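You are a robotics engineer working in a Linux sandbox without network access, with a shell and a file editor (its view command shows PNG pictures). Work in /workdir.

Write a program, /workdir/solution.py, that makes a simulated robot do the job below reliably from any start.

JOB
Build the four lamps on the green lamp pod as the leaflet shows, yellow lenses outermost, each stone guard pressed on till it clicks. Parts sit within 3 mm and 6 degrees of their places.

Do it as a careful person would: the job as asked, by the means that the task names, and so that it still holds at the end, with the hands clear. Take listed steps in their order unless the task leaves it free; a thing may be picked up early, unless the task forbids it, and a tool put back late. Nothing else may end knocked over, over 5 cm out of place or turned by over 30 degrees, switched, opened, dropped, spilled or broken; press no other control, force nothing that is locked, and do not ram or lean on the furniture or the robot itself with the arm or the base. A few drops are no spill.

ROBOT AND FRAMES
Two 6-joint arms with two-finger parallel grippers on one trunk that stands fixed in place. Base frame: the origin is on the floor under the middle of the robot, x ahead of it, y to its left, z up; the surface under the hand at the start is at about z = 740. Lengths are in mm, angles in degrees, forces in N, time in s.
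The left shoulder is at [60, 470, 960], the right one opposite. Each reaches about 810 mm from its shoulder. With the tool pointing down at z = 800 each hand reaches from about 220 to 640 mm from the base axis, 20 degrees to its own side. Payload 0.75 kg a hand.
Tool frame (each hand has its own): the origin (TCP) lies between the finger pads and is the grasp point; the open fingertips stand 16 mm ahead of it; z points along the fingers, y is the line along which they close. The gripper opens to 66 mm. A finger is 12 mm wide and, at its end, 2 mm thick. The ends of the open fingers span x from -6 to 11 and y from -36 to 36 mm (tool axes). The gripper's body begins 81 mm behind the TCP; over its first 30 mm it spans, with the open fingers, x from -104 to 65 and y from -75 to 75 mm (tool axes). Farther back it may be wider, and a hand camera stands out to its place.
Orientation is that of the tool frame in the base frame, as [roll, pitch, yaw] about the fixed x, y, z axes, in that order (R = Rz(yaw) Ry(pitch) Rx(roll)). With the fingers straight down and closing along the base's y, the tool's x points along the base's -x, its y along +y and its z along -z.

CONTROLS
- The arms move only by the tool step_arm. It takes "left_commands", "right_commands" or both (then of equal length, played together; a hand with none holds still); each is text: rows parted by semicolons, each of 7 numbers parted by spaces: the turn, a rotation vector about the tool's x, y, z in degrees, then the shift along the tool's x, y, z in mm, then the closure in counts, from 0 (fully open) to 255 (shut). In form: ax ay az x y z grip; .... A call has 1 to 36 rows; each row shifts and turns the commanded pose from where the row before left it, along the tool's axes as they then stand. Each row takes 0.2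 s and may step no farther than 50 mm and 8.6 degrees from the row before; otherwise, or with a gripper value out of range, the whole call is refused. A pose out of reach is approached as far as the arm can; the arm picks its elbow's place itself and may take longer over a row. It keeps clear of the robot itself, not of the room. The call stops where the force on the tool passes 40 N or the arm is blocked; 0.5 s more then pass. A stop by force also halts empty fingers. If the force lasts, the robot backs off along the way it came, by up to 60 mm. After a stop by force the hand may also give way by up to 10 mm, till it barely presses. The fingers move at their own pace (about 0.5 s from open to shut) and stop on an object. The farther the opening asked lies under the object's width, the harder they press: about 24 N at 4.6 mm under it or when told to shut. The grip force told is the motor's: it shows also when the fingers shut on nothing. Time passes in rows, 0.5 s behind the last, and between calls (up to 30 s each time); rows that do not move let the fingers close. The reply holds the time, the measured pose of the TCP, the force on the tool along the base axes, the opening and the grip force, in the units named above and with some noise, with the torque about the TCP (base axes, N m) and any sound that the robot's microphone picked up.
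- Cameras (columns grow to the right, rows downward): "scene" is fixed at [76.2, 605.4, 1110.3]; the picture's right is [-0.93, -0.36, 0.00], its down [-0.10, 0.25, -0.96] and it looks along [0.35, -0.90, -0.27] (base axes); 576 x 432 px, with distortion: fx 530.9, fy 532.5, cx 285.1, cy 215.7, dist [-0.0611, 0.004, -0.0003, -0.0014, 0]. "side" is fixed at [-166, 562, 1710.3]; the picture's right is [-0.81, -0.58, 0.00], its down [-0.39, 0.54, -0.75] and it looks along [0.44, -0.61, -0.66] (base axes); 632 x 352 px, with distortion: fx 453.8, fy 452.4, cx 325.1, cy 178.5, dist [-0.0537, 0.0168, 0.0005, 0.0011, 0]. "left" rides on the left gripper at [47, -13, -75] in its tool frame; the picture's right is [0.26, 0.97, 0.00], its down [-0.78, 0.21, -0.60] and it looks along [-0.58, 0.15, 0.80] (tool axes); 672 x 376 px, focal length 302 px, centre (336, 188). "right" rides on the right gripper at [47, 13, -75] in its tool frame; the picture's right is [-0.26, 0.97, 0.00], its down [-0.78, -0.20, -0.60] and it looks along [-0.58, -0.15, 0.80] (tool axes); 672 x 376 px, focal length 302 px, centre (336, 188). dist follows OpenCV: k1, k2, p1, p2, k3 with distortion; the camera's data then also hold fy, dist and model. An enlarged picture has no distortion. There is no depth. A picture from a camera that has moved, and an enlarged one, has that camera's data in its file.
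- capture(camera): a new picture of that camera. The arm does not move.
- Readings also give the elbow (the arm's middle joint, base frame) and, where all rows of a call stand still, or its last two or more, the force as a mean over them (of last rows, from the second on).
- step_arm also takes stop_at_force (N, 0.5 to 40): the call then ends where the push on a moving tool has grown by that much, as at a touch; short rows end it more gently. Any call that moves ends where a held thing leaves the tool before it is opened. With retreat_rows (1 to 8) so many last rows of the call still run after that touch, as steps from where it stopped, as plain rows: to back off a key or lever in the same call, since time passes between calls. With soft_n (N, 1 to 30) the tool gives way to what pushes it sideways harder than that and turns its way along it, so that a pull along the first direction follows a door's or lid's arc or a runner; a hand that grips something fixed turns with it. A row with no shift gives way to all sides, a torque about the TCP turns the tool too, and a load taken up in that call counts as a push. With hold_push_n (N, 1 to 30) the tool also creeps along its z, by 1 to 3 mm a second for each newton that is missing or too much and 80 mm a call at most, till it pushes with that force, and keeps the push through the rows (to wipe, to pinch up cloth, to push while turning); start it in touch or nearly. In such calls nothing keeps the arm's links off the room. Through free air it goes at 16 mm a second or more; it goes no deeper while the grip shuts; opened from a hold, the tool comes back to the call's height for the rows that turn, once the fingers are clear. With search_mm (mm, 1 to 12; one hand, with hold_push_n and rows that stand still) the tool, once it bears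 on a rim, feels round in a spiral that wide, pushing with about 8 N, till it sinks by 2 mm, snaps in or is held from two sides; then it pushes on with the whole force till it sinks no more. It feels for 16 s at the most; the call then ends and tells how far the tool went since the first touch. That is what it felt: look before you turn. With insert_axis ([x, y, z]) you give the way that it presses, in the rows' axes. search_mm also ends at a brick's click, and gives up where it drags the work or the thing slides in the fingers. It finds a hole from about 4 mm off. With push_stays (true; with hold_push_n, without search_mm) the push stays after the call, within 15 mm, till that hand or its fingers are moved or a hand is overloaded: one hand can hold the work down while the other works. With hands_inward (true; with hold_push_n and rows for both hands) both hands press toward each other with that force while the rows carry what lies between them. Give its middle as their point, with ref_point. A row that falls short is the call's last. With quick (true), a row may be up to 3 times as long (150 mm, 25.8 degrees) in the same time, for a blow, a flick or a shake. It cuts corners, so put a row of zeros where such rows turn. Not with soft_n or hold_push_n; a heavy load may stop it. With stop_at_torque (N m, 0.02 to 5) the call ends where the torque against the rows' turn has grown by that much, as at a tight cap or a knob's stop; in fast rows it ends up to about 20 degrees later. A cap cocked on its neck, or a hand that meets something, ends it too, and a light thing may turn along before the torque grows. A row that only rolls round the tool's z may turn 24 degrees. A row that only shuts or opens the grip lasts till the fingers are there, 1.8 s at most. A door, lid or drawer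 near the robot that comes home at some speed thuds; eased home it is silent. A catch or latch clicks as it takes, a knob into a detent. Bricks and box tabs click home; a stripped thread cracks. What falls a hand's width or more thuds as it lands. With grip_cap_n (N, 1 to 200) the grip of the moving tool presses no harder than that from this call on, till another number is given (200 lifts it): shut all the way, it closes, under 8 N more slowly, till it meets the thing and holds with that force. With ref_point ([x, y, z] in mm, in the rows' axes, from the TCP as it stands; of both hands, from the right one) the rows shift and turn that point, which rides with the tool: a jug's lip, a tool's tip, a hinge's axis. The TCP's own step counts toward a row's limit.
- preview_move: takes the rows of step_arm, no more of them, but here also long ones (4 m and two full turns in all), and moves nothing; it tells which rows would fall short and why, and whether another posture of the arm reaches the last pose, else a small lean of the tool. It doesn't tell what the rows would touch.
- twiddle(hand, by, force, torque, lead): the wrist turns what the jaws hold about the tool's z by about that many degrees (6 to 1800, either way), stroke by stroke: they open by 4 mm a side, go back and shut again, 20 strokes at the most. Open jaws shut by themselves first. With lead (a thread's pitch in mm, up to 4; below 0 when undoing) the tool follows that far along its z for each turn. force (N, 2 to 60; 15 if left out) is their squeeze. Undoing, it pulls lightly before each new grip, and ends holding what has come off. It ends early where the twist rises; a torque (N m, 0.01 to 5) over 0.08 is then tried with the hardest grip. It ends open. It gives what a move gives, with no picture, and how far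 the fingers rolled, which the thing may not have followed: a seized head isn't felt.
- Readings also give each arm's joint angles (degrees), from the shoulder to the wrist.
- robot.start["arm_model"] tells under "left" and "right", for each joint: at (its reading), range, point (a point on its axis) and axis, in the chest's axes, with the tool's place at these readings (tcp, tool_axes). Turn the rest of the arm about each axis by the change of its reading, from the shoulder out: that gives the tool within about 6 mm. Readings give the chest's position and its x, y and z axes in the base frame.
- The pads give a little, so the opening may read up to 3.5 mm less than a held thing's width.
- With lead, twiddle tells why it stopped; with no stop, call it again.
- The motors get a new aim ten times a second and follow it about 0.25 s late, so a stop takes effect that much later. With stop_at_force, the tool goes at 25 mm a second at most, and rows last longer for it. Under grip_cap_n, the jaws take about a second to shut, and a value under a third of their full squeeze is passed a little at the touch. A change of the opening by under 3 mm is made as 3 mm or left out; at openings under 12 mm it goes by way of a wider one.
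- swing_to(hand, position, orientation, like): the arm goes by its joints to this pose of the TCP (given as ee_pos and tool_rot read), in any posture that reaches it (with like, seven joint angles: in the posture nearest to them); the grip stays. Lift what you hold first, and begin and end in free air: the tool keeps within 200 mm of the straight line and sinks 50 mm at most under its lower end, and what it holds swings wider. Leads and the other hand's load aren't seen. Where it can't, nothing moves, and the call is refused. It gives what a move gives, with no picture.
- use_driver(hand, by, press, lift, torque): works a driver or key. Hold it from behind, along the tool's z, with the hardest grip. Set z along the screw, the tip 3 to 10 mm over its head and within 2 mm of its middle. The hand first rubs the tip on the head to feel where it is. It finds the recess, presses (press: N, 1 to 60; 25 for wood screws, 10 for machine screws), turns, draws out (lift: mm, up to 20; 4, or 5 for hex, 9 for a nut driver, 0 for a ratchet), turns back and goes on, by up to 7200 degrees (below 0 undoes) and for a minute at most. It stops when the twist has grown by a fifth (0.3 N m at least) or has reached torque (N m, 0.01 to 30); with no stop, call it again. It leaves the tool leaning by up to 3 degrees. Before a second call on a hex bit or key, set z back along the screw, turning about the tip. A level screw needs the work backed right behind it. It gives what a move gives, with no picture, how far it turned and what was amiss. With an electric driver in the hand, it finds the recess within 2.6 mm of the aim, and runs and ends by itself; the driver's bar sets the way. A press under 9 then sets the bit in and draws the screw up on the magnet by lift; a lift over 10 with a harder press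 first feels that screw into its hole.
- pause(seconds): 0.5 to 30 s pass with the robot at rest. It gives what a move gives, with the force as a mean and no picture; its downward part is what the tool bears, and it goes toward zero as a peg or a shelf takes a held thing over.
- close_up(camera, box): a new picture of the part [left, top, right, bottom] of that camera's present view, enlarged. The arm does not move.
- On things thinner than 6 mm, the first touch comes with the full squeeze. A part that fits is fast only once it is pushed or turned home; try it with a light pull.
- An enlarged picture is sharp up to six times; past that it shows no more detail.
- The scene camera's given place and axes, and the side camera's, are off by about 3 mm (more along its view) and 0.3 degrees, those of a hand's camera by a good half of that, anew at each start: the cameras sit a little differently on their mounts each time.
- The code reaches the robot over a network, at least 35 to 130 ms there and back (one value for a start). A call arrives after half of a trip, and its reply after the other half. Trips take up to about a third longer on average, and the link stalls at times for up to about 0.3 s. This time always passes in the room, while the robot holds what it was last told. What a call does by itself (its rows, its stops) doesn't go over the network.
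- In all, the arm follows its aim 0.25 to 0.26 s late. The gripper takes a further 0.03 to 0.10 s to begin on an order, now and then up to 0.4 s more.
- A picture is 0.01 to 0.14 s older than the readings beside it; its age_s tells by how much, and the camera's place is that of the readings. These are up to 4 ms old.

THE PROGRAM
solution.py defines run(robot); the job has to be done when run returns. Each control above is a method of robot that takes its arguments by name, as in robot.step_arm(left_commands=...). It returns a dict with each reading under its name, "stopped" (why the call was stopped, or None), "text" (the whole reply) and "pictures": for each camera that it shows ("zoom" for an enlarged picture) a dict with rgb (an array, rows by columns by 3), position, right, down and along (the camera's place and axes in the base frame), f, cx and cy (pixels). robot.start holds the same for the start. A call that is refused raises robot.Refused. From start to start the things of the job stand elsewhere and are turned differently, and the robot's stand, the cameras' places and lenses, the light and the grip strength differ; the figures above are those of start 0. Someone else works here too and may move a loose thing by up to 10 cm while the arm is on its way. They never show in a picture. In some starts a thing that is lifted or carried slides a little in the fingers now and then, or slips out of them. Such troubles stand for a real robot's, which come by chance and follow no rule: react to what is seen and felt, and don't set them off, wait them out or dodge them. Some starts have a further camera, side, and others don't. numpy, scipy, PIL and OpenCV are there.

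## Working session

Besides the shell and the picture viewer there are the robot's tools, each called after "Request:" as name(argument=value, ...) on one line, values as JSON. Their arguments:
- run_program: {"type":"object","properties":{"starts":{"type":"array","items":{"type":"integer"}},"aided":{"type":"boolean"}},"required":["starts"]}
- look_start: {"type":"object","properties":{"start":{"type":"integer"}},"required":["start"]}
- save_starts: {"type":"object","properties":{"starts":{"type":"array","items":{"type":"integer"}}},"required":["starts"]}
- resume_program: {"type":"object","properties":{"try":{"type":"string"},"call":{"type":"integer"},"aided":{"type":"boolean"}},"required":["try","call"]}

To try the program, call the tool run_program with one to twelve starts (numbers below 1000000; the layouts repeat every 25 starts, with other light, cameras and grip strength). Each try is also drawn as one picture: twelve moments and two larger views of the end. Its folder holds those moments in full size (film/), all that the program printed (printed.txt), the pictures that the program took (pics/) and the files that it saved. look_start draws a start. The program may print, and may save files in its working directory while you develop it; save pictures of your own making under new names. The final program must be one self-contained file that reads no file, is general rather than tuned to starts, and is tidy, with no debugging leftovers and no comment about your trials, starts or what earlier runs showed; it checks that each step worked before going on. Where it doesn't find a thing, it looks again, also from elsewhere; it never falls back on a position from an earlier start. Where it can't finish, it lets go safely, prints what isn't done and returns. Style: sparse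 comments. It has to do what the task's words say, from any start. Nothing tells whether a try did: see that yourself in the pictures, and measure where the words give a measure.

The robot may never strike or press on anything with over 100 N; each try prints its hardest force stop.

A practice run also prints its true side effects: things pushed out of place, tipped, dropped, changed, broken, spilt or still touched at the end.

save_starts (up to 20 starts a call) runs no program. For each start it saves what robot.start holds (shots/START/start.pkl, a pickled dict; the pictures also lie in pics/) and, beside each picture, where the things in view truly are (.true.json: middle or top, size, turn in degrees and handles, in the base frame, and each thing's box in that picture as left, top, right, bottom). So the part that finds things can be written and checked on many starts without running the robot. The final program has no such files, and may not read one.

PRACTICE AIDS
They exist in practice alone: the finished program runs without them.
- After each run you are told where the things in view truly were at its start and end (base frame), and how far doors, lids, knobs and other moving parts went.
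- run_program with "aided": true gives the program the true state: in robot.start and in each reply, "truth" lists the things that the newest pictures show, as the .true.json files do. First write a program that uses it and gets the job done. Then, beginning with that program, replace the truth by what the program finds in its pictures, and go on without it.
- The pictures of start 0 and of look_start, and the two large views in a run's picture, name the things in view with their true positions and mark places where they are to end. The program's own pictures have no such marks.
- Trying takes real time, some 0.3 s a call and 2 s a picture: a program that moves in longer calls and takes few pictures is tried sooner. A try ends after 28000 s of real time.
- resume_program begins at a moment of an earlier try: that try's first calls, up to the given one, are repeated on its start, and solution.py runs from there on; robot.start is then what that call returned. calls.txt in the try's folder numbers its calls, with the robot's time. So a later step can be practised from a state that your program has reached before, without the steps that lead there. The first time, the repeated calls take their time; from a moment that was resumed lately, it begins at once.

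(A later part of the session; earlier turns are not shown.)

```bash
cd /workdir && sed -n 1,350p dev/e_job.py
```

```text
STEPS = [['reflector'] * 4, ['yellow', 'white', 'white', 'yellow'], ['guard'] * 4]
NAMES = {'reflector': 'reflector', 'yellow': 'yellow lens', 'white': 'white lens', 'guard': 'stone guard'}
# The point of the tool that bears on a part, and how far the fingertips stay over the part's base.
PAD = np.array([3, 0, 11.5])
GRIP_HEIGHT = {'reflector': 2, 'yellow': 1.5, 'white': 1.5, 'guard': 8}
# A cap comes in slanted, so that its low inner edge hooks on the rim below: the edge's radius and the slant.
HOOK = {'reflector': (0, 0), 'yellow': (15.5, 12), 'white': (15.5, 12), 'guard': (18, 7)}
SLANTED_WAY = np.array([[-11, -3, 10], [-7, -1, 4], [-3.5, 0, -.5], [.3, 0, -4.3]])
LEVEL_WAY = np.array([[-7, -3, 12], [-4, -1.5, 7], [-2.5, -.6, 4], [-1.5, -.3, 1.5], [-.8, -.3, -1]])
DITHER = np.array([[0, 0, 0], [-.9, -.5, 0], [.9, -.5, 0], [0, 1, 0]])
# A part has gone in when it is less than so high over its seat.
ENGAGED = {'reflector': 4.5, 'yellow': 4.2, 'white': 4.2, 'guard': 7}
# The share of a part's outline that has to show.
CLEAR = {'socket': .7, 'reflector': .45, 'yellow': .65, 'white': .65, 'guard': .5}
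LEANS = sorted(range(-28, 45, 4), key=lambda lean: abs(lean - 6))
TURNS = (0, 15, -15, 30, -30, 45, -45, 60, -60)
WORST = 12.
RELEASE_LEANS = range(-40, 53, 2)


def grasp_pose(kind, p, azimuth, lean, slant=0):
    R = attitude(0, lean)
    grasp = frame((GRIP_HEIGHT[kind] - (R @ (fingertip(lean) - PAD))[2]) * UP - R @ PAD, R)
    return frame(p, spin(azimuth) @ rot([0, -slant, 0])) @ grasp


def drawn_back(T):
    return T @ frame([0, 0, -55])


def diameter(kind):
    return 2 * SHAPES[kind].radius


def landing(held, lean):
    """The cost of letting go with this lean. A part is best set upright, else on its side, to be turned on from there."""
    slope = tilt(attitude(0, lean) @ held[:3, :3])
    return slope / 20 if slope < 45 else 3 + abs(slope - 87) / 2 if slope < 95 else 10 + (180 - slope) / 30


class Job:
    def __init__(self, robot):
        self.right, self.left = Arm(robot, 'right'), Arm(robot, 'left')
        self.arm, self.table, self.stations = self.left, None, None
        self.calibrated, self.done, self.last_seen, self.doubts, self.flaws = [], [], {}, [], []
        self.begun, self.clicks_before, self.upsets = None, 0, 0

    # Moving about

    def use(self, arm):
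        if arm is not self.arm:
            self.travel(self.arm.home)
            self.arm = arm
        if arm not in self.calibrated:
            self.calibrate()
            self.calibrated.append(arm)

    def travel(self, goal):
        """Go to a pose, no higher on the way than the things on the table ask."""
        arm = self.arm
        if goal is None:
            raise Upset('there is no place to look from')
        if not arm.in_step:
            arm.get_in_step()
        start, end = arm.pose, arm.joints_for(goal)
        cloud = hand_cloud(max(arm.width, 66 * (1 - arm.grip / 255)))
        if arm.kind:
            cloud = np.vstack([cloud, apply(arm.held, SHAPES[arm.kind].cloud[::4])])
        shares = np.linspace(0, 1, 2 + int(max(norm((goal - start)[:3, 3]) / 25, abs(end - arm.q).max() / 6)))
        heights = start[2, 3] + shares * (goal - start)[2, 3]

        def room(q):
            X = apply(arm.true_pose(q), cloud)
            return min(self.table.clearance(X), X[:, 2].min() - TABLE - 20) if self.table else np.inf

        needs = np.minimum(min(16, room(end) - 2), room(arm.q) - 2 + 30 * np.arange(len(shares)))
        for level in np.arange(heights.min(), 1100, 10):
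            way = [arm.at_height(arm.q + s * (end - arm.q), max(level, z)) for s, z in zip(shares, heights)]
            if all(room(q) >= need for q, need in zip(way, needs)):
                break
        else:
            raise Upset('there is no free way for the hand')
        way = [q for q, before in zip(way + [end], [arm.q] + way) if abs(q - before).max() > .05]
        if way:
            before = ([arm.q] + way)[-2]
            arm.follow(way[:-1] + [before + s * (end - before) for s in (.5, .8, .95, 1)], hold=2)

    def vantage(self, target, distance, turn, lean):
        """A pose within reach that shows the target about as asked, or None."""
        arm, table = self.arm, self.table
        for k in range(11):
            T = arm.viewpoint(target, distance + 25 * k, arm.azimuth(target) + arm.sign * turn * (1 - k / 10), lean + 2 * k, 21)
            sight = np.linspace(apply(T, arm.mount[:3, 3]), target, 30)
            if arm.margin(T) > 4 and table.clearance(apply(T, hand_cloud(66))) > 20 and table.room_at(sight[sight[:, 2] > TABLE + 65]).all():
                return T

    def views_of(self, target, distance, span):
        """Pictures from three sides, each about so many mm high."""
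        arm, views = self.arm, []
        arm.set_grip(66)
        for turn, lean in ((-45, 20), (30, 20), (0, -10)):
            with suppress(Upset):
                self.travel(self.vantage(target, distance, turn, lean))
                views.append(arm.look(target, 1.25 * norm(apply(arm.pose, arm.mount[:3, 3]) - target) / span))
        return views

    # Finding the pod and the parts

    def spot_pod(self):
        """Look down from several places till the pod shows. Returns the view and the fit."""
        arm = self.arm
        arm.set_grip(66)
        for x, y, azimuth, lean in ((300, -200, 15, -8), (380, -200, 15, 0), (300, -300, 15, -8), (330, -100, 0, 0), (400, -280, 40, 10), (280, -380, 50, 0)):
            if arm is self.left:
                y, azimuth, lean = y + 330, azimuth - 55, lean + 15
            T = frame([x, y, 1050], attitude(azimuth, lean))
            if arm.margin(T) < 3:
                continue
            self.travel(T)
            if not arm.sights and not arm.measure_mount():
                continue
            guess, wood = find_pod(arm.look())
            if guess is not None:
                view, fit = self.see_pod(guess, 18, 4)
                if fit:
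                    arm.wood = wood
                    return view, fit
        raise Upset('the lamp pod was not found')

    def see_pod(self, guess, reach, turn):
        """A view of the pod and its fit, which is None if the pod does not show well."""
        arm, model = self.arm, Pod(self.table.tops if self.table else ['socket'] * 4)
        view = arm.look(guess[:3, 3], norm(apply(arm.pose, arm.mount[:3, 3]) - guess[:3, 3]) / 170)
        steps = grid((reach, 1.2), (reach, 1.2), (0, 1), (0, 1), (0, 1), (turn, 1.5))
        # A pose that is off by one lamp also fits fairly well.
        starts = [inv(view.pose) @ guess @ frame([0, off, 0]) for off in (0, -27, 27, -54, 54)]
        fit = max((view.match(model, T, steps, [10, 10, 10, 3, 3, 3]) for T in starts), key=lambda fit: fit.cover * fit.seen)
        return view, fit if fit.cover > .5 - .035 * model.tops.count('guard') and fit.seen > .6 else None

    def calibrate(self):
        """Learn the arm's errors from views of the pod. The first arm also sets where the pod is."""
        arm, first = self.arm, not self.calibrated
        arm.sights = []
        view, fit = self.spot_pod()
        pod = frame([*fit.p[:2], POD_TOP], spin(heading(fit.world))) if first else self.table.pod
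        pod = arm.calibrate(view, fit, pod, first)
        if first:
            self.table = Table(pod)
        for distance, turn, lean in ((260, -45, 15), (230, -10, 10), (240, 20, 20), (170, 5, 32), (170, -25, 20), (300, -5, -5)):
            with suppress(Upset):
                self.travel(self.vantage(pod[:3, 3], distance, turn, lean))
                view, fit = self.see_pod(pod, 18, 0)
                if fit:
                    pod = self.table.pod = arm.calibrate(view, fit, pod, first)
        if len(arm.sights) < 4:
            raise Upset('the pod did not show from enough sides')
        if first:
            self.table = Table(pod)

    def locate_pod(self):
        self.use(self.right)
        self.right.set_grip(66)
        self.travel(self.vantage(self.table.pod[:3, 3], 230, -10, 10))
        fit = self.see_pod(self.table.pod, 14, 6)[1] or self.spot_pod()[1]
        self.table.pod = frame([*fit.p[:2], POD_TOP], spin(heading(fit.world)))

    def survey(self):
        """Look over the work area, from places that were used least."""
        self.use(self.right)
        arm, table = self.arm, self.table
        arm.set_grip(66)
        cells = table.cells[::4, ::4][table.in_work_area(table.cells[::4, ::4])]
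        if self.stations is None:
            poses = [frame([x, table.pod[1, 3] + y, z], attitude(azimuth, lean)) for x in (250, 340, 430) for y in range(-300, 181, 120)
                     for z in (980, 1060) for azimuth in (-15, 15, 50) for lean in (-15, -3, 9)]
            self.stations = [[T, 1.] for T in poses if arm.margin(T) > 4]
        shown = np.array([arm.shows(T, cells) for T, _ in self.stations])
        wanted = np.ones(len(cells))
        for _ in range(9):
            gains = shown @ wanted
            best = (gains * [weight for _, weight in self.stations]).argmax()
            if gains[best] < 6:
                break
            self.stations[best][1] *= .5
            self.travel(self.stations[best][0])
            table.note(Sorting(arm.look(), arm.wood))
            wanted[shown[best]] = 0
        table.measure_room()

    def hunt(self, kind, near):
        """The pose of a part that has gone astray near a point, however it lies, or None."""
        arm, table, shape = self.right, self.table, SHAPES[kind]
        self.use(arm)
        centre = np.r_[near[:2], TABLE + 20]
        cells = centre + block((-130, 130, 66), (-130, 130, 66), (-14, 26, 11))
        cells = cells[(cells[:, 2] < TABLE + 26) | (norm(table.off_pod(cells), axis=1) < 15)]
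        views = self.views_of(centre, 280, 400)
        score = sum(table.strangeness(Sorting(view, arm.wood), kind, cells) for view in views) / max(len(views), 1)
        score = score - norm(cells - centre, axis=1) / 1000 - .3 * (table.room_at(cells + 60 * UP) < 1)
        for _ in range(3):
            p = cells[score.argmax()]
            views = self.views_of(p, 165, 105) if score.max() > .15 else []
            if len(views) < 2:
                return None
            T = find_pose(views, shape, p, table.floor)
            if T is not None and all(other != kind or norm(apply(T, shape.middle) - shape.middle - at) > 8 for other, at in table.stands()):
                return T
            score[norm(cells - p, axis=1) < 25] = 0

    # Choosing how to grip

    def best_turn(self, arm, kind, p, lean, but, bound=WORST):
        """The cost and azimuth of the best way to have the part at p in the hand with this lean."""
        placing, best = but in range(4), (np.inf, None)
        cloud = hand_cloud(diameter(kind) + (8 if placing else 14))
        for turn in TURNS:
            cost, azimuth = abs(turn) / (10 if placing else 20), arm.azimuth(p) + turn
            if cost >= min(bound, best[0]):
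                break
            T = grasp_pose(kind, p, azimuth, lean, HOOK[kind][1] * placing)
            above = moved(T, 1.5 * arm.run_up(T) + 25 * UP)
            poses = [T, above] if placing else [T, above, drawn_back(T)]
            room = self.table.clearance(np.vstack([apply(pose, cloud) for pose in poses]), but)
            cost += (max(0, 6 - room) / 4 if placing else max(0, 10 - room) / 3) ** 2
            if cost < min(bound, best[0]):
                margin = min(arm.margin(pose) for pose in poses)
                cost += max(0, 10 - margin) / 3 if margin > .5 else np.inf
                if cost < min(bound, best[0]):
                    best = cost, azimuth
        return best

    def best_grip(self, arm, kind, p, but, leans, bound=WORST):
        """The cost, azimuth and lean of the best grip, given what each lean costs."""
        best = np.inf, None, None
        for lean, cost in leans.items():
            if cost < bound:
                more, azimuth = self.best_turn(arm, kind, p, lean, but, bound - cost)
                if azimuth is not None:
                    best = cost + more, azimuth, lean
                    bound = best[0]
        return best

    def stray_grips(self, arm, kind, T):
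        """Ways to grip a part that lies anyhow, as cost, arm, the tool's pose and the part's in the tool."""
        middle, axis, cloud = apply(T, SHAPES[kind].middle), T[:3, 2], hand_cloud(diameter(kind) + 12)
        for turn in range(-90, 91, 10):
            for lean in range(-42, 50, 7):
                R = attitude(arm.azimuth(middle) + turn, lean)
                roll = np.degrees(np.arcsin(R[:, 1] @ axis))
                if abs(roll) > 12:
                    continue
                about = np.cross(axis, R[:, 1])
                R = rot(roll * about / norm(about)) @ R
                G = frame(middle - R @ PAD, R)
                G = moved(G, max(0, TABLE + 1.5 - apply(G, cloud)[:, 2].min()) * UP)
                held = inv(G) @ frame(T[:3, 3], np.column_stack([np.cross(R[:, 1], axis), R[:, 1], axis]))
                poses = [G, moved(G, 1.5 * arm.run_up(G) + 25 * UP), drawn_back(G)]
                room = self.table.clearance(np.vstack([apply(pose, cloud) for pose in poses]))
                margin = min(arm.margin(pose) + slack for pose, slack in zip(poses, (0, 0, 7)))
                if margin > .5 and room > -3:
                    cost = abs(roll) / 6 + abs(turn) / 45 + abs(lean) / 30 + (max(0, 9 - room) / 3) ** 2 + max(0, 10 - margin) / 3
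                    cost += min(landing(held, lean) for lean in RELEASE_LEANS)
                    yield cost + 5 * (arm is self.left), arm, G, held

    def plan_relay(self, parts, leans, bound):
        """The best way to set one of the parts where the right hand can grip it with one of the leans."""
        best, free = None, [p for p, _ in self.table.free_spots()]
        for part in parts:
            spots = sorted(free, key=lambda p: norm(p - part.p))[::3]
            for arm in (self.right, self.left):
                for lean in LEANS:
                    cost = 3 + abs(lean - 6) / 12 + (arm is self.left)
                    more, azimuth = self.best_turn(arm, part.kind, part.p, lean, part, bound - cost)
                    for spot in spots if azimuth is not None else ():
                        total = cost + more + norm(spot - part.p) / 200
                        if total + min(leans.values()) >= bound:
                            break
                        if arm.margin(grasp_pose(part.kind, spot, arm.azimuth(spot), lean)) > 4:
                            put, azimuth_there = self.best_turn(arm, part.kind, spot, lean, part, min(bound - total, 2))
                            total += put + self.best_grip(self.right, part.kind, spot, part, leans, bound - total - put)[0]
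                            if total < bound:
                                bound, best = total, (arm, part, azimuth, lean, spot, azimuth_there)
        return best

    def choose(self, kind, k):
        """A part for lamp k, moved first if need be, with the hand's lean and its azimuths at the part and the lamp."""
        table, arm = self.table, self.right
        ways = {lean: self.best_turn(arm, kind, table.socket(k) + SEAT[kind] * UP, lean, k) for lean in LEANS}
        leans = {lean: way[0] + abs(lean - 6) / 12 for lean, way in ways.items() if way[1] is not None}
        if not leans:
            raise Upset('the lamp is out of reach')
        leans = {lean: cost - min(leans.values()) for lean, cost in sorted(leans.items(), key=lambda item: item[1])}
        for _ in range(4):
            parts = [part for part in table.parts if part.kind == kind]
            if not parts:
                break
            grips = [self.best_grip(arm, kind, part.p, part, leans) for part in parts]
            (cost, azimuth, lean), part = min(zip(grips, parts), key=lambda pair: pair[0][0] + 2 * pair[1].misses)
            relay = self.plan_relay(parts, leans, min(cost, 2 * WORST)) if cost > 3.5 else None
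            if relay:
                helper, part, azimuth, lean, spot, azimuth_there = relay
                self.use(helper)
                self.pick(part, azimuth, lean)
                self.set_down(self.release_pose(spot, azimuth_there, lean))
                table.parts.append(Part(kind, spot))
            elif azimuth is not None:
                return part, lean, azimuth, ways[lean][1]
            else:
                table.parts.remove(part)
                self.last_seen[kind] = part.p
                self.rescue(kind, frame(part.p))
                self.recover(kind, self.last_seen[kind])
        raise Upset('no %s was found within reach' % NAMES[kind])

    # Handling parts

    def pick(self, part, azimuth, lean):
        arm, kind, shape = self.arm, part.kind, SHAPES[part.kind]
        arm.set_grip(diameter(kind) + 14)
        self.travel(drawn_back(grasp_pose(kind, part.p, azimuth, lean)))
        view = arm.look(part.p + 6 * UP, 1.8)
        fit = view.match(shape, inv(view.pose) @ frame(part.p), grid((18, 1), (18, 1), (6, 3)), [10, 10, 5, 1, 1, .01])
        part.misses += 1
        self.last_seen[kind] = part.p
        amber = Sorting(view, arm.wood).kind_at(fit.world) == 'yellow'
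        if fit.cover < CLEAR[kind] or amber != (kind == 'yellow'):
            self.table.parts.remove(part)
            raise Upset('the %s is not where it was' % NAMES[kind])
        self.grasp(kind, grasp_pose(kind, fit.p, azimuth, lean), frame(fit.p, spin(azimuth)))
        self.table.parts.remove(part)
        arm.rise(30)

    def grasp(self, kind, goal, T):
        """Close the fingers, at the goal, on the part at pose T."""
        arm = self.arm
        hover = (apply(T, SHAPES[kind].cloud)[:, 2].max() + 6 - apply(goal, fingertip(leaning(goal)))[2]) * UP
        arm.settle(moved(goal, hover))
        for share in (.4, 0):
            arm.shift((goal[:3, 3] + share * hover - arm.pose[:3, 3]) * [.5, .5, 1], step=6, hold=1)
        arm.open_to(0)
        if not -4 < arm.width - diameter(kind) < 2:
            raise Upset('the grip on the %s missed' % NAMES[kind])
        arm.kind, arm.held = kind, inv(arm.pose) @ T
        arm.held[1, 3] = 0

    def release(self, wider):
        arm = self.arm
        self.last_seen[arm.kind] = (arm.pose @ arm.held)[:3, 3]
```

```bash
cd /workdir && sed -n 350,700p dev/e_job.py
```

```text
        self.last_seen[arm.kind] = (arm.pose @ arm.held)[:3, 3]
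        arm.open_to(diameter(arm.kind) + wider)
        arm.kind = arm.held = None
        arm.rise(45)

    def release_pose(self, spot, azimuth, lean):
        """The tool's lowest pose with the held part over the spot."""
        arm, R = self.arm, attitude(azimuth, lean)
        T, cloud = frame(spot - R @ PAD, R), hand_cloud(diameter(arm.kind) + 14)
        part, hand = apply(T @ arm.held, SHAPES[arm.kind].cloud)[:, 2], apply(T, cloud)[:, 2] - np.where(cloud[:, 2] < 0, 8, 1)
        return moved(T, (TABLE - min(part.min(), hand.min())) * UP)

    def set_down(self, T):
        arm = self.arm
        self.travel(moved(T, 1.5 * arm.run_up(T) + 20 * UP))
        arm.settle(moved(T, 10 * UP), tolerance=4)
        for _ in range(2):
            arm.shift((T[2, 3] - 1 - arm.pose[2, 3]) * UP, step=4, hold=2)
        self.release(14)

    def put_aside(self):
        """Set the held part down where there is most room."""
        arm, table, cloud = self.arm, self.table, hand_cloud(55)
        middle = table.pod[:3, 3] * [.6, 1, 1]
        spots = sorted(table.free_spots(), key=lambda spot: norm(spot[0] - middle) / 8 - min(spot[1], 90))
        for lean in sorted(RELEASE_LEANS, key=lambda lean: landing(arm.held, lean)):
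            for spot, _ in spots[:60]:
                for turn in (0, 40, -40, 80, -80):
                    T = self.release_pose(spot, arm.azimuth(spot) + turn, lean)
                    if arm.margin(T) > 6 and table.clearance(apply(T, cloud)) > 15:
                        return self.set_down(T)
        raise Upset('there is no room to set the %s down' % NAMES[arm.kind])

    def rescue(self, kind, T):
        """Take up a part that lies askew, upside down or hemmed in, and put it aside."""
        grips = [grip for arm in (self.right, self.left) for grip in self.stray_grips(arm, kind, T)]
        if not grips:
            raise Upset('the stray %s is out of reach' % NAMES[kind])
        _, arm, goal, held = min(grips, key=lambda grip: grip[0])
        self.use(arm)
        arm.set_grip(diameter(kind) + 12)
        self.travel(drawn_back(goal))
        view = arm.look(goal[:3, 3], 1.6)
        fit = view.match(SHAPES[kind], inv(view.pose) @ goal @ held, grid((12, .8), (12, .8), (9, 1.5)), [5, 5, 5, 2, 2, .01])
        if fit.cover < CLEAR[kind] - .1:
            raise Upset('the stray %s does not show' % NAMES[kind])
        goal = moved(goal, apply(fit.world, SHAPES[kind].middle) - apply(goal @ held, SHAPES[kind].middle))
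        self.grasp(kind, goal, goal @ held)
        arm.rise(30)
        self.put_aside()

    # Putting parts on the lamps

    def see_held(self):
        """Measure anew how the part sits in the fingers. Returns the view with the part blanked out."""
        arm, shape = self.arm, SHAPES[self.arm.kind]
        if arm.width < diameter(arm.kind) - 5:
            raise Upset('the %s has slipped out' % NAMES[arm.kind])
        view, prior, middle = arm.look(apply(arm.pose @ arm.held, 6 * UP), 1.5), inv(arm.mount) @ arm.held, frame(6 * UP)
        fits = {turn: view.match(shape, prior @ middle @ frame(R=rot([0, turn, 0])) @ inv(middle), grid((6, .6), (0, 1), (6, .6)),
                                 [3, .7, 3, .7, 5, .01]) for turn in range(-32, 33, 8)}
        fit = fits[max(fits, key=lambda turn: fits[turn].cover - .1 * (turn != 0))]
        if fit.cover < .4:
            raise Upset('the %s does not sit right in the fingers' % NAMES[arm.kind])
        arm.held = arm.mount @ fit.local
        view.hide(apply(fit.local, shape.cloud), 3)
        return view

    def aim_at(self, k, T):
        """The middle of lamp k on the pod's top, seen from just over the pose T at which the hand will be there."""
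        arm, table, below = self.right, self.table, self.table.tops[k]
        self.use(arm)
        arm.set_grip(66)
        seat = table.socket(k) + SEAT[below] * UP
        eye = apply(moved(T, 32 * UP), arm.mount[:3, 3]) - seat
        # Seen along its axis, a reflector shows no rim.
        back = max(0, .52 * eye[2] / norm(eye[:2]) - 1) * (below == 'reflector')
        for more in (0, .3):
            self.travel(moved(T, 32 * UP + (back + more) * eye * [1, 1, 0]))
            view = arm.look(seat + 6 * UP, 2)
            fit = view.match(SHAPES[below], inv(view.pose) @ frame(seat), grid((12, .5), (12, .5)), [3, 3, .7, .5, .5, .01])
            if fit.cover > CLEAR[below] and fit.seen > .5:
                table.pod[:2, 3] += (fit.p - seat)[:2]
                return fit.p - SEAT[below] * UP
        self.doubt(k)
        raise Upset('lamp %d does not look as it should' % (k + 1))

    def place(self, k, centre, azimuth):
        """Put the held part on lamp k, anew while it lands on top instead of going in. Returns whether it went in."""
        arm, table, kind = self.arm, self.table, self.arm.kind
        radius, slant = HOOK[kind]
        Z, edge, way = spin(azimuth), np.array([-radius, 0, 0]), SLANTED_WAY if slant else LEVEL_WAY
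        R, rim = Z @ rot([0, -slant, 0]), Z @ [.5 - radius, 0, RIM[table.tops[k]]]

        def pose(step):
            return frame(centre + rim + Z @ step - R @ edge, R) @ inv(arm.held)

        def come_near():
            for _ in range(3):
                T = pose(way[0])
                if arm.margin(pose(way[-1])) < -2:
                    break
                self.travel(moved(T, 1.5 * arm.run_up(T)))
                arm.glide(T)
                view = self.see_held()
                if norm(rotvec(T[:3, :3].T @ pose(way[0])[:3, :3])) < 4:
                    fit = view.match(Pod(table.tops), inv(view.pose) @ table.pod, grid((6, .7), (6, .7)), [3, 3, .7, .5, .5, 1])
                    return apply(fit.world, [0, SOCKETS[k], 0]), fit.cover
            raise Upset('the %s has turned in the fingers' % NAMES[kind])

        seen, cover = come_near()
        if cover < .3:
            raise Upset('the pod has been moved')
        offset, went_in = centre - seen, False
        for tries, dither in enumerate(DITHER):
            if tries:
                arm.rise(15)
                centre[:2] = (come_near()[0] + offset)[:2]
            for step in way[1:] + dither:
                arm.shift(np.clip(centre + rim + Z @ step - apply(arm.pose @ arm.held, edge), -6, 6), step=3, hold=1)
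            went_in = self.lower(pose(way[-1] + dither)[:3, 3], centre[2] + SEAT[kind], 4 if slant else 1.5) < ENGAGED[kind]
            if went_in:
                break
        self.release(8)
        return went_in

    def lower(self, start, floor, push):
        """Lower the held part along its own axis, leaning on it lightly at the end. Returns how high it stays."""
        arm, lag, T = self.arm, self.arm.lag(), self.arm.pose
        point, axis = apply(arm.held, [0, 0, 5]), (T @ arm.held)[:3, 2]
        T = moved(T, np.clip(start - T[:3, 3], -.5, .5) * [1, 1, 0])
        first = height = (T @ arm.held)[2, 3] - floor
        stalled = 0
        while height > .3 and stalled < 2:
            force = push if stalled or height < 4.5 else 0
            arm.bear([moved(T, (max(height - 3.5, 0) - first) * axis)], point, force, lag, step=3, hold=1)
            before, height = height, (arm.pose @ arm.held)[2, 3] - floor
            stalled = stalled + 1 + (force >= 4) if before - height < .5 else 0
        return height

    def go_over(self, k):
        self.travel(self.vantage(self.table.socket(k) + 10 * UP, 150, 0, 16))

    def check(self, k, kind, went_in):
        """Look whether the part sits right on lamp k."""
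        arm, table, shape = self.arm, self.table, SHAPES[kind]
        seat = table.socket(k) + SEAT[kind] * UP
        self.go_over(k)
        view = arm.look(seat + 8 * UP, 2)
        prior = inv(view.pose) @ frame(seat, spin(arm.azimuth(seat)))
        level = view.match(shape, prior, grid((12, .5), (12, .5)), [3, 3, .8, .6, .6, .01])
        free = view.match(shape, prior @ frame(3 * UP), grid((9, 1.5), (9, 1.5), (6, 3), (20, 10), (20, 10)), [3, 3, 3, 8, 8, .01])
        askew = free.cover > max(level.cover + .1, CLEAR[kind]) and (free.p[2] > seat[2] + 2.5 or tilt(free.world) > 6)
        if askew or not went_in or level.cover < CLEAR[kind] - .15:
            raise Upset('the %s does not sit right' % NAMES[kind])
        table.tops[k] = kind
        table.pod[:2, 3] += (level.p - seat)[:2]

    def press(self, top, width, pushes, turn=0, ready=lambda: True):
        """Rest the fingertips on a point and turn about it. Then, if ready, push harder and harder till there is a click."""
        arm, clicks = self.arm, self.arm.clicks

        def pose(lean, share):
            R = attitude(arm.azimuth(top) + share * turn, lean)
            return frame(top - R @ fingertip(lean), R)

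        lean = max(range(4, 49, 2), key=lambda lean: min(arm.margin(pose(lean, -.5)), arm.margin(pose(lean, .5)), 12) - lean / 20)
        way, tip = [pose(lean, share) for share in np.linspace(-.5, .5, 1 + int(np.ceil(abs(turn))))], fingertip(lean)
        arm.set_grip(width)
        self.travel(moved(way[0], 1.5 * arm.run_up(way[0]) + 20 * UP))
        arm.settle(moved(way[0], 6 * UP), tip)
        lag = arm.lag()
        arm.bear(way[:1], tip, pushes[0], lag, step=5, hold=2)
        if turn:
            swing = arm.joints_for(way[-1])[0] - arm.joints_for(way[0])[0]
            lag[0] += arm.FRICTION[0] * (np.clip(swing / .1, -1, 1) - arm.sense[0])
            arm.bear(way, tip, pushes[0], lag, hold=2)
        pressing = ready()
        for push in pushes[1:]:
            if pressing and arm.clicks == clicks:
                arm.bear(way[-1:], tip, push, lag, step=5, hold=2)
        arm.bear([arm.pose], tip, 0, lag, step=12, hold=1)
        arm.rise(30)
        return pressing

    def see_bars(self, k):
        """The top of the guard on lamp k, and the turn, if it shows, that would set one of its bars along the pod."""
        seat = self.table.socket(k) + UP
        view = self.arm.look(seat + 12 * UP, 1.8)
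        fit = view.match(SHAPES['guard'], inv(view.pose) @ frame(seat), grid((8, .7), (8, .7), (4, 1)), [3, 3, 2, 1, 1, .01])
        bar = view.bar_heading(fit.local)
        if bar is None:
            return seat + 20 * UP, None
        return np.r_[fit.p[:2], POD_TOP + 21], (heading(self.table.pod) - bar) % 60 - 30

    def press_home(self, k):
        """Turn the guard on lamp k the way the leaflet shows it, and press it on till it clicks."""

        def lined_up():
            left = self.see_bars(k)[1]
            return tries > 5 or (abs(turn) < 2.5 if left is None else abs(left) < 3)

        self.locate_pod()
        pressed = False
        for tries in range(8):
            self.go_over(k)
            top, turn = self.see_bars(k)
            if self.right.clicks > self.clicks_before:
                if turn is None or abs(turn) > 6:
                    self.flaws.append('lining up the bars of the stone guard on lamp %d from the right' % (k + 1))
                return
            if pressed or turn is None:
                break
            pressed = self.press(top, 34, (5, 10, 15, 20, 25, 30, 34), turn * (abs(turn) > 1.5), lined_up)
        self.table.tops[k] = STEPS[1][k]
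        raise Upset('the stone guard has not clicked')

    def todo(self):
        return [(k, kinds[k]) for kinds in STEPS for k in (3, 2, 1, 0) if (k, kinds[k]) not in self.done]

    def put_on_next(self):
        table, arm, (k, kind) = self.table, self.right, self.todo()[0]
        if k == 3 and self.done:
            self.locate_pod()
        if table.tops[k] != kind:
            part, lean, azimuth, azimuth_there = self.choose(kind, k)
            centre = self.aim_at(k, grasp_pose(kind, table.socket(k) + SEAT[kind] * UP, azimuth_there, lean, HOOK[kind][1]))
            self.begun, self.clicks_before = (k, kind), arm.clicks
            self.pick(part, azimuth, lean)
            self.check(k, kind, self.place(k, centre, azimuth_there))
        if kind == 'guard':
            self.press_home(k)
        self.done.append((k, kind))
        self.begun = None

    # Upsets

    def doubt(self, k):
        """If lamp k looks wrong once more, count its last part as astray."""
        step = k, self.table.tops[k]
        if step in self.doubts and step in self.done:
            self.done.remove(step)
            self.table.tops[k] = 'socket' if step[1] == 'reflector' else 'reflector'
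            self.begun, self.last_seen[step[1]] = step, self.table.socket(k)
        self.doubts.append(step)

    def lacking(self):
        """The kinds of which fewer parts are accounted for than the job has."""
        known = [kind for _, kind in self.done] + [part.kind for part in self.table.parts]
        if self.begun and self.table.tops[self.begun[0]] == self.begun[1]:
            known.append(self.begun[1])
        return [kind for kind in NAMES if known.count(kind) < sum(STEPS, []).count(kind)]

    def recover(self, kind, near):
        """Find a stray part and see to it that it sits on the lamp in hand or stands free. Returns whether it was found."""
        table, shape, nudged = self.table, SHAPES[kind], False
        for _ in range(6):
            T = self.hunt(kind, near)
            if T is None:
                return False
            self.last_seen[kind] = p = T[:3, 3]
            k = self.begun[0] if self.begun and self.begun[1] == kind and table.tops[self.begun[0]] != kind else None
            offset = p - table.socket(k) - SEAT[kind] * UP if k is not None else np.full(3, np.inf)
            over_lamp = norm(offset[:2]) < 5 and tilt(T) < 15
            if over_lamp and (offset[2] < ENGAGED[kind] if kind == 'guard' else offset[2] < 2.5 and tilt(T) < 6):
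                table.tops[k] = kind
                table.pod[:2, 3] += offset[:2]
                return True
            if tilt(T) < 5 and p[2] < TABLE + 5:
                table.parts.append(Part(kind, np.r_[p[:2], TABLE]))
                return True
            if over_lamp and not nudged:
                self.press(apply(T, shape.height * UP), 34 * (kind == 'guard'), (2, 4))
                nudged = True
            else:
                self.rescue(kind, T)
            near = self.last_seen[kind]
        raise Upset('the %s could not be set upright' % NAMES[kind])

    def let_go(self):
        """Set down whatever the hand holds, and get it clear."""
        arm = self.arm
        if arm.kind:
            self.last_seen[arm.kind] = (arm.pose @ arm.held)[:3, 3]
            arm.send([], hold=3)
        if arm.kind and arm.width > diameter(arm.kind) - 5:
            arm.rise(30)
            return self.put_aside()
        arm.kind = arm.held = None
        if arm.pose[2, 3] < TABLE + 100:
            arm.open_to(max(arm.width + 6, 45))
            arm.rise(45)

    def take_stock(self):
        """Find the pod and every part: first where one was seen last, then all over the work area."""
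        self.let_go()
        self.locate_pod()
        found = [self.recover(kind, self.last_seen[kind]) for kind in self.lacking() if kind in self.last_seen]
        if not any(found) or self.lacking():
            known = [part.p for part in self.table.parts]
            self.survey()
            for part in self.table.parts[:]:
                if part.kind in self.last_seen and all(norm(part.p - p) > 15 for p in known):
                    self.table.parts.remove(part)
                    self.recover(part.kind, part.p)
        for x, y in ((-30, 0), (-30, -230), (-30, 230), (-220, 0), (-220, -230), (-220, 230)):
            for kind in self.lacking():
                self.recover(kind, self.table.pod[:3, 3] + [x, y, 0])

    def attempt(self, action):
        """Do a step, taking stock and trying anew after each upset. Returns whether it got done."""
        for tries in range(min(8, 30 - self.upsets)):
            try:
                if tries:
                    self.take_stock()
                action()
                return True
            except Upset as trouble:
                print('Upset:', trouble)
                self.upsets += 1
        return False

    def build(self):
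        going = self.attempt(self.survey)
        if going and self.lacking():
            going = self.attempt(self.take_stock)
        while going and self.todo():
            going = self.attempt(self.put_on_next)
        return going and self.attempt(self.locate_pod)

    def withdraw(self):
        for _ in range(3):
            with suppress(Upset):
                self.let_go()
                self.travel(self.arm.home)
                return True
        return False


def run(robot):
    job = Job(robot)
    built, clear = job.build(), job.withdraw()
    undone = job.flaws + ['the %s on lamp %d from the right' % (NAMES[kind], k + 1) for k, kind in job.todo()]
    if not built and not job.todo():
        undone.append('the last look over the finished pod')
    if not clear:
        undone.append('taking the hand clear')
    print('Not done: %s.' % '; '.join(undone) if undone else 'All four lamps are built, and each stone guard has clicked.')
```

```bash
cd /workdir && cat dev/d_map.py dev/dbg.py; cat tmp/p1.py tmp/sum.py
```

```text
class Part:
    def __init__(self, kind, p):
        self.kind, self.p, self.misses = kind, p, 0


class Table:
    """What is known of the table: where it is bare, the loose parts, and the pod with its lamps."""

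    STEP = 5
    PLATFORM_FRONT, PLATFORM_HEIGHT = 175, 90

    def __init__(self, pod):
        self.pod, self.tops, self.parts = pod, ['socket'] * 4, []
        self.origin = np.array([100, pod[1, 3] - 560, TABLE])
        shape = (int(pod[0, 3] + 150) // self.STEP, 1160 // self.STEP)
        self.cells = self.origin + self.STEP * np.dstack([*np.indices(shape), np.zeros(shape)])
        self.bare = np.zeros(shape, bool)
        self.measure_room()

    def socket(self, k):
        return apply(self.pod, [0, SOCKETS[k], 0])

    def stands(self, but=None):
        """The kind and place of every loose part and of what is uppermost on each lamp."""
        return ([(part.kind, part.p) for part in self.parts if part is not but] +
                [(kind, self.socket(k) + SEAT[kind] * UP) for k, kind in enumerate(self.tops) if k != but])

    def off_pod(self, X):
        local = apply(inv(self.pod), X)
        return np.maximum(abs(local[..., :2]) - [25, POD_LENGTH / 2], 0)

    def floor(self, X):
        return np.where((abs(apply(inv(self.pod), X)[..., :2]) < [21, POD_LENGTH / 2 - 6]).all(-1), POD_TOP, TABLE)

    def in_work_area(self, X):
        d = X - self.pod[:3, 3]
        return (X[..., 0] > self.PLATFORM_FRONT) & (d[..., 0] < 120) & (abs(d[..., 1]) < 400)

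    def note(self, sorting):
        view = sorting.view
        self.parts = [part for part in self.parts if not view.visible(view.pixel(part.p + ring(12, 5, 8))).all()
                      or sorting.share(sorting.bare, part.p + ring(7, 7)) < .7]
        for p in sorting.blobs():
            found = self.in_work_area(p) and norm(self.off_pod(p)) > 8 and sorting.identify(p)
            if found:
                self.parts = [part for part in self.parts if norm((part.p - found[1])[:2]) > 20] + [Part(*found)]
        clear = sorting.bare.astype(np.uint8)
        for cloud in [part.p + 1.25 * SHAPES[part.kind].cloud for part in self.parts] + [apply(self.pod, block((-42, 42, 2), (-116, 116, 2), (-20, 12, 2)))]:
            cv2.fillConvexPoly(clear, view.hull(apply(inv(view.pose), cloud)), 1)
        uv = view.pixel(self.cells)
        at = np.clip(uv, 0, view.size - 1).astype(int)
        self.bare |= view.visible(uv) & (clear[at[..., 1], at[..., 0]] > 0)

    def strangeness(self, sorting, kind, X):
        """How much each point looks like the middle of a part of this kind that is not yet known."""
        view = sorting.view
        colour = {'yellow': sorting.amber, 'white': sorting.pale, 'guard': sorting.dark}.get(kind, sorting.pale | sorting.dark)
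        colour = (colour & (view.hidden == 0)).astype(np.float32)
        for other, p in self.stands():
            if p[2] < POD_TOP or other == kind or other in ('socket', 'reflector') and kind in ('reflector', 'white'):
                cloud = ring(16, 0) if other == 'socket' else SHAPES[other].cloud * (1.05 if p[2] >= POD_TOP else 1.35)
                cv2.fillConvexPoly(colour, view.hull(apply(inv(view.pose), p + cloud)), 0)
        size = SHAPES[kind].radius * view.f / norm(view.pose[:3, 3] - X.mean(0))
        inner, outer = (cv2.blur(colour, (int(k * size),) * 2) for k in (1.4, 4.5))
        uv = view.pixel(X)
        at = np.clip(uv, 0, view.size - 1).astype(int)
        return np.where(view.visible(uv), (inner - outer)[at[:, 1], at[:, 0]], .05)

    def measure_room(self):
        """Distances from whatever is not table. That is taken to rise like the leaflets behind the pod, and as a wall to the right."""
        x = self.cells[..., 0]
        unknown = binary_opening(~self.bare, np.ones((2, 2)))
        behind = x - np.maximum.accumulate(np.where(unknown, self.pod[0, 3] + 45, np.maximum(x, self.pod[0, 3] + 45)))
        height = unknown * np.clip(2.9 * behind, 50, 280)
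        gap = (np.cumsum(self.bare, 0) == 0) & (x < self.cells[self.bare][:, 0].min(initial=np.inf) + 20) & self.bare.any(0)
        height[gap] = 0
        height[x <= self.PLATFORM_FRONT] = self.PLATFORM_HEIGHT
        beyond = np.cumsum((unknown & (self.cells[..., 1] < self.pod[1, 3] - 440))[:, ::-1], 1)[:, ::-1] > 0
        height[beyond] = np.inf
        solid = (self.STEP * np.arange(70) <= height[..., None]) & (height[..., None] > 0)
        self.room = distance_transform_edt(~solid) * self.STEP

    def room_at(self, X):
        return map_coordinates(self.room, ((X - self.origin) / self.STEP).T, order=1, mode='nearest')

    def clearance(self, X, but=None):
        """The least distance of points from things, leaving out a loose part, or a lamp and the pod."""
        gaps = [self.room_at(X).min() - 5]
        for kind, p in self.stands(but):
            beside, over = norm(X[:, :2] - p[:2], axis=1) - SHAPES[kind].radius, X[:, 2] - p[2] - SHAPES[kind].height
            gaps.append(np.maximum(beside, over).min())
        if but not in range(4):
            gaps.append(np.maximum(norm(self.off_pod(X), axis=1), X[:, 2] - POD_TOP).min())
        return min(gaps)

    def free_spots(self):
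        """Places to set a part down, each with the room round it."""
        room = distance_transform_edt(self.bare)[::4, ::4] * self.STEP
        spots = [(p, min(r, self.clearance(p[None]))) for p, r in zip(self.cells[::4, ::4][room > 45], room[room > 45])]
        return [(p, r) for p, r in spots if r > 45 and self.in_work_area(p)]


import pickle, time, traceback
np.set_printoptions(precision=1, suppress=True, linewidth=220)
LOG = []; TXT = []; N = [0]; CUR = {}
def say(*a):
    TXT.append(' '.join(('%.2f' % x if isinstance(x, float) else str(x)) for x in a))
def draw(view, *fits, s=2):
    im = cv2.resize(view.raw[:, :, ::-1], None, fx=s, fy=s, interpolation=cv2.INTER_CUBIC)
    cs, _ = cv2.findContours(cv2.resize(view.hidden, None, fx=s, fy=s), cv2.RETR_LIST, cv2.CHAIN_APPROX_NONE); cv2.drawContours(im, cs, -1, (255, 120, 0), 1)
    for f in fits:
        if f is None: continue
        for p in f.edges[0]: cv2.circle(im, (int(p[0] * s + 1), int(p[1] * s + 1)), 2, (0, 0, 255), -1)
        for p in f.edges[1]: cv2.circle(im, (int(p[0] * s + 1), int(p[1] * s + 1)), 2, (0, 255, 0), -1)
    return im
def callers():
    return [f.name for f in traceback.extract_stack() if f.name in Job.__dict__]
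def wrap(cls, name, before=None, after=None):
    if name not in cls.__dict__: return
    f = cls.__dict__[name]
    def g(self, *a, **k):
        if before: before(self, *a, **k)
        r = f(self, *a, **k)
        if after: after(r, self, *a, **k)
        return r
    setattr(cls, name, g)
def on_look(v, A, *a, **k):
    tag = callers()[-1]; v.n = len(LOG)
    LOG.append(dict(tag=tag, pic=dict(rgb=cv2.imencode('.png', v.raw)[1], f=v.f, cx=v.centre[0] + .5, cy=v.centre[1] + .5), pose=v.pose, mount=A.mount, width=A.width, q=v.q, wood=A.wood, kind=A.kind, held=A.held, side=A.side, fits=[], call=N[0]))
def on_fit(f, v, model, *a, **k):
    c = callers()
    if not hasattr(v, 'n') or not c: return
    name = [k for k, s in SHAPES.items() if s is model]
    LOG[v.n]['fits'].append(dict(edges=f.edges, world=f.world, cover=f.cover, seen=f.seen, name=name, by=c[-1]))
    if c[-1] not in ('survey', 'see_held', 'hunt'): say('   #%d' % v.n, c[-1], *name, f.p, 'tilt %.1f' % tilt(f.world), 'cov', float(f.cover), float(f.seen))
def on_send(r, A, *a, **k):
    c = callers(); J = CUR.get('job')
    if c and c[-1] in ('place', 'lower', 'press') and 'centre' in CUR:
        Z = spin(A.azimuth(CUR['centre']))
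        p = apply(A.pose, A.held[:3, 3] if A.kind else fingertip(10))
        say('      ', c[-1], (p - CUR['centre']) @ Z, A.force @ Z, A.width, A.clicks)
def on_aim(r, J, *a): CUR['centre'] = r
class Spy:
    def __init__(self, robot): self.robot, self.start, self.Refused = robot, robot.start, robot.Refused
    def __getattr__(self, name):
        def call(**k):
            N[0] += 1; r = getattr(self.robot, name)(**k)
            x = {k: v for k, v in r.items() if not (k.startswith(('left_', 'right_', 'chest', 'right joints', 'left joints')) or k in ('text', 'truth', 'pictures', 'time', 'stops so far', 'taken') or 'times; it has' in k) and v is not None}
            if x: say('   !! call', N[0], callers()[-1:], str(x)[:400])
            return r
        return call
def level_lean(held): return np.degrees(np.arctan2(-held[0, 2], -held[2, 2]))
def trace():
    wrap(Arm, 'look', after=on_look); wrap(View, 'fit', after=on_fit); wrap(Arm, 'send', after=on_send); wrap(Job, 'aim_at', after=on_aim)
    wrap(Arm, 'read', lambda A, r: setattr(A, 'force', np.array(r[A.side + '_force'])))
    wrap(Job, 'put_on_next', lambda J: (CUR.pop('centre', 0), say('PUT', *J.todo()[0][::-1], 'call', N[0], 'pod', untwist(J.table.pod)[[0, 1, 5]], 't %.0f' % (time.time() - CUR['t0']))))
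    wrap(Job, 'pick', lambda J, part, az, lean: say('  pick', J.arm.side, part.kind, part.p, 'turn %.0f' % (az - J.arm.azimuth(part.p)), 'lean', lean))
    wrap(Job, 'grasp', lambda J, kind, G, T: say('   grasp at', G[:3, 3], 'turn %.0f lean %.0f' % (heading(G) - J.arm.azimuth(G[:3, 3]), leaning(G))), lambda r, J, kind, G, T: say('   grasped', J.arm.width, untwist(inv(T) @ G @ J.arm.held), 'level %.0f' % level_lean(J.arm.held)))
    wrap(Job, 'hunt', lambda J, kind, near: say('  HUNT', kind, near, '#%d' % len(LOG), 'call', N[0]), lambda r, J, *a: say('  hunted', None if r is None else (r[:3, 3], 'tilt %.0f' % tilt(r))))
    wrap(Job, 'rescue', lambda J, kind, T: say('  RESCUE', kind, 'call', N[0]))
    wrap(Table, 'strangeness', lambda t, s, kind, X: LOG[s.view.n].update(hunt=(kind, X.astype(np.float32), t.pod.copy(), list(t.tops), [(p.kind, p.p) for p in t.parts])))
    plain = globals()['find_pose']
    def spy_pose(views, shape, p, floor):
        keep = []; plain_max = max
        def spy_max(*a, **k):
            r = plain_max(*a, **k)
            if isinstance(r, tuple) and len(r) == 3: keep.append(r)
            return r
        globals()['max'] = spy_max
        try: ok = plain(views, shape, p, floor)
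        finally: del globals()['max']
        merit, cover, T = keep[-1]; t = [x for x in CUR.get('truth') or [] if SHAPES[x[0]] is shape]
        for v in views: LOG[v.n].update(examined=p, fits=[]); v.fit(shape, inv(v.pose) @ T, [2, 2, 2, 2, 2, .01])
        say('   examined #%d' % views[0].n, len(views), p, '->', 'OK' if ok is not None else 'no', apply(T, shape.middle), 'tilt %.0f' % tilt(T), 'cover', float(cover), 'merit', float(merit), 'true', *(min(t, key=lambda x: norm(x[1] - p))[1:] if t else ''))
        return ok
    globals()['find_pose'] = spy_pose
    wrap(Job, 'see_held', lambda J, *a: CUR.update(h=J.arm.held), lambda r, J, *a: (say('   held moved', untwist(inv(CUR['h']) @ J.arm.held), '#%d' % r.n, np.array([f['cover'] for f in LOG[r.n]['fits']]) * 100 // 1), LOG[r.n].update(fits=[f for f in LOG[r.n]['fits'] if np.allclose(f['world'], J.arm.pose @ J.arm.held)])))
    wrap(Job, 'set_down', lambda J, T: say('  set_down', T[:3, 3], 'turn %.0f lean %.0f' % (heading(T) - J.arm.azimuth(T[:3, 3]), leaning(T)), 'tilt %.0f' % tilt(T @ J.arm.held)))
    wrap(Job, 'place', lambda J, k, c, az: say('  place turn %.0f' % (az - J.arm.azimuth(J.table.socket(k))), c, 'pod', J.table.pod[:2, 3]))
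    wrap(Job, 'survey', after=lambda r, J, *a: (say(' survey', *['%s(%d,%d)' % (p.kind[0], *p.p[:2]) for p in J.table.parts]), CUR.update(table=dict(J.table.__dict__, room=None, parts=[(p.kind, p.p) for p in J.table.parts]))))
    wrap(Job, 'calibrate', after=lambda r, J: say(' calibrated', J.arm.side, J.arm.model[:6], len(J.arm.sights), untwist(J.table.pod)))
    wrap(Job, 'travel', after=lambda r, J, goal: CUR.setdefault('miss', []).append((J.arm.pose - goal)[:3, 3] @ spin(J.arm.azimuth(goal[:3, 3]))))
    wrap(Arm, 'settle', lambda A, *a, **k: CUR.update(n=N[0]), lambda r, A, *a, **k: CUR.setdefault('glides', []).append(N[0] - CUR['n']))
    wrap(Job, 'see_bars', after=lambda r, J, k: say('   BARS', k, r[0], 'none' if r[1] is None else '%.1f' % r[1], 'lean %.0f' % leaning(J.arm.pose), 'podyaw %.1f' % heading(J.table.pod), J.arm.clicks))
    wrap(Job, 'press', lambda J, top, *a: CUR.update(centre=top))
    def on_glide(r, A, T):
        CUR.setdefault('gl', []).append('%s %s sag %s' % (A.side, (A.pose - T)[:3, 3] @ spin(A.azimuth(T[:3, 3])), np.array(A.sag[:3]) * 100 // 1) + ' q %s F %s' % (A.q[:3], A.force))
    wrap(Arm, 'glide', after=on_glide)
    plain_settle = Arm.settle
    def settle(A, *a, **k):
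        CUR['gl'] = []
        try: plain_settle(A, *a, **k)
        finally:
            if len(CUR['gl']) > 2: [say('      glide', g) for g in CUR['gl']]
    Arm.settle = settle
    wrap(Upset, '__init__'); Upset.__init__ = lambda e, text: (Exception.__init__(e, text), say('UPSET', text, 'call', N[0]))[0]
plain_run = run
def run(robot):
    trace(); CUR['t0'] = time.time()
    try: plain_run(Spy(robot))
    finally:
        if 'miss' in CUR: say('travel miss', np.mean(CUR['miss'], 0), np.std(CUR['miss'], 0), np.abs(CUR['miss']).max(0), 'glides', np.array(CUR.get('glides', [])))
        say('END call', N[0], 't %.0f' % (time.time() - CUR['t0']))
        open('log.txt', 'w').write('\n'.join(TXT) + '\n'); pickle.dump(LOG + [dict(tag='table', table=CUR.get('table'))], open('log.pkl', 'wb'))
exec(open('/workdir/tmp/lib.py').read())
import types,time
def job_of(run):
    s=int(run.split('start')[1])%25
    J=Job(types.SimpleNamespace(start=pickle.load(open(f'/workdir/shots/{s}/start.pkl','rb'))))
    d=load(run)[-1]['table']; t=Table(d['pod']); t.origin,t.cells,t.bare=d['origin'],d['cells'],d['bare']; t.parts=[Part(*x) for x in d['parts']]; t.measure_room(); J.table=t; return J
def plan(J,part):
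    leans={l:abs(l-6)/12 for l in LEANS}
    g=J.best_grip(J.right,part.kind,part.p,part,leans); r=J.plan_relay([part],leans,2*WORST) if g[0]>3.5 else None
    out='direct %.1f'%g[0] if g[1] is not None else 'direct -'
    if r: return out+' relay %s lean %d turn %d'%(r[0].side,r[3],r[2]-r[0].azimuth(part.p))
    if g[1] is not None: return out
    J.table.parts.remove(part); G=[g for arm in (J.right,J.left) for g in J.stray_grips(arm,part.kind,frame(part.p))]; J.table.parts.append(part)
    if not G: return 'NONE'
    c,arm,T,h=min(G,key=lambda g:g[0]); return 'rescue %s %.1f lean %d turn %d'%(arm.side,c,leaning(T),heading(T)-arm.azimuth(part.p))
if __name__=='__main__':
    J=job_of('030_start2'); J.table.parts=[p for p in J.table.parts if norm(p.p[:2]-[201,70])>30]
    for xy in ():
        p=Part('reflector',np.r_[xy,740.]); J.table.parts.append(p); print(xy,plan(J,p)); J.table.parts.remove(p)
    J=job_of('030_start12'); J.table.parts=[p for p in J.table.parts if p.kind=='guard']; J.table.tops=['reflector','white','white','yellow']
    for xy in ((622,0),(603,47),(650,0),(660,40),(700,0),(700,-330)):
        p=Part('yellow',np.r_[xy,740.]); J.table.parts.append(p); print(xy,plan(J,p)); J.table.parts.remove(p)
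# python tmp/sum.py RUN -> digest of each start
import sys,glob,re
for d in sorted(glob.glob(f'/workdir/runs/{sys.argv[1]}_start*'),key=lambda d:int(d.split('start')[1])):
    try: L=open(d+'/log.txt').read().split('\n')
    except FileNotFoundError: print(d,'no log'); continue
    puts=[l for l in L if l.startswith('PUT')]
    pods=[[float(x) for x in re.search(r'pod \[(.*)\]',l).group(1).split()] for l in puts]
    print('==',d.split('/')[-1],len(puts),'puts, last',puts[-1].split(' call')[0] if puts else '', 'snaps',sum('snap' in l for l in L),'pod moved',[round(b-a) for a,b in zip(pods[0],pods[-1])] if pods else '', L[-2], 'relays',sum('set_down' in l for l in L), 'left' * any('calibrated left' in l for l in L))
    cur=''; aims=0
    for l in L:
        if l.startswith('PUT'): cur=l.split(' call')[0][4:]; aims=0
        if re.search(r'#\d+ place',l):
            aims+=1
            if aims>1: print('   ',cur,': again',l.strip())
        if l.startswith('UPSET') or ('!!' in l and 'snap' not in l and 'stopped' not in l) or ('state' in l and 'seated' not in l): print('   ',cur,':',l.strip()[:200])
        m=re.search(r'held moved \[(.*?)\]',l)
        if m:
            v=[abs(float(x)) for x in m.group(1).split()]
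            if max(v[:3])>3 or max(v[3:])>5: print('   ',cur,':',l.strip())
    p=open(d+'/printed.txt').read()
    if 'Not done' in p or 'Traceback' in p: print('   PRINTED',p[-120:].split('\n')[-3:])
```

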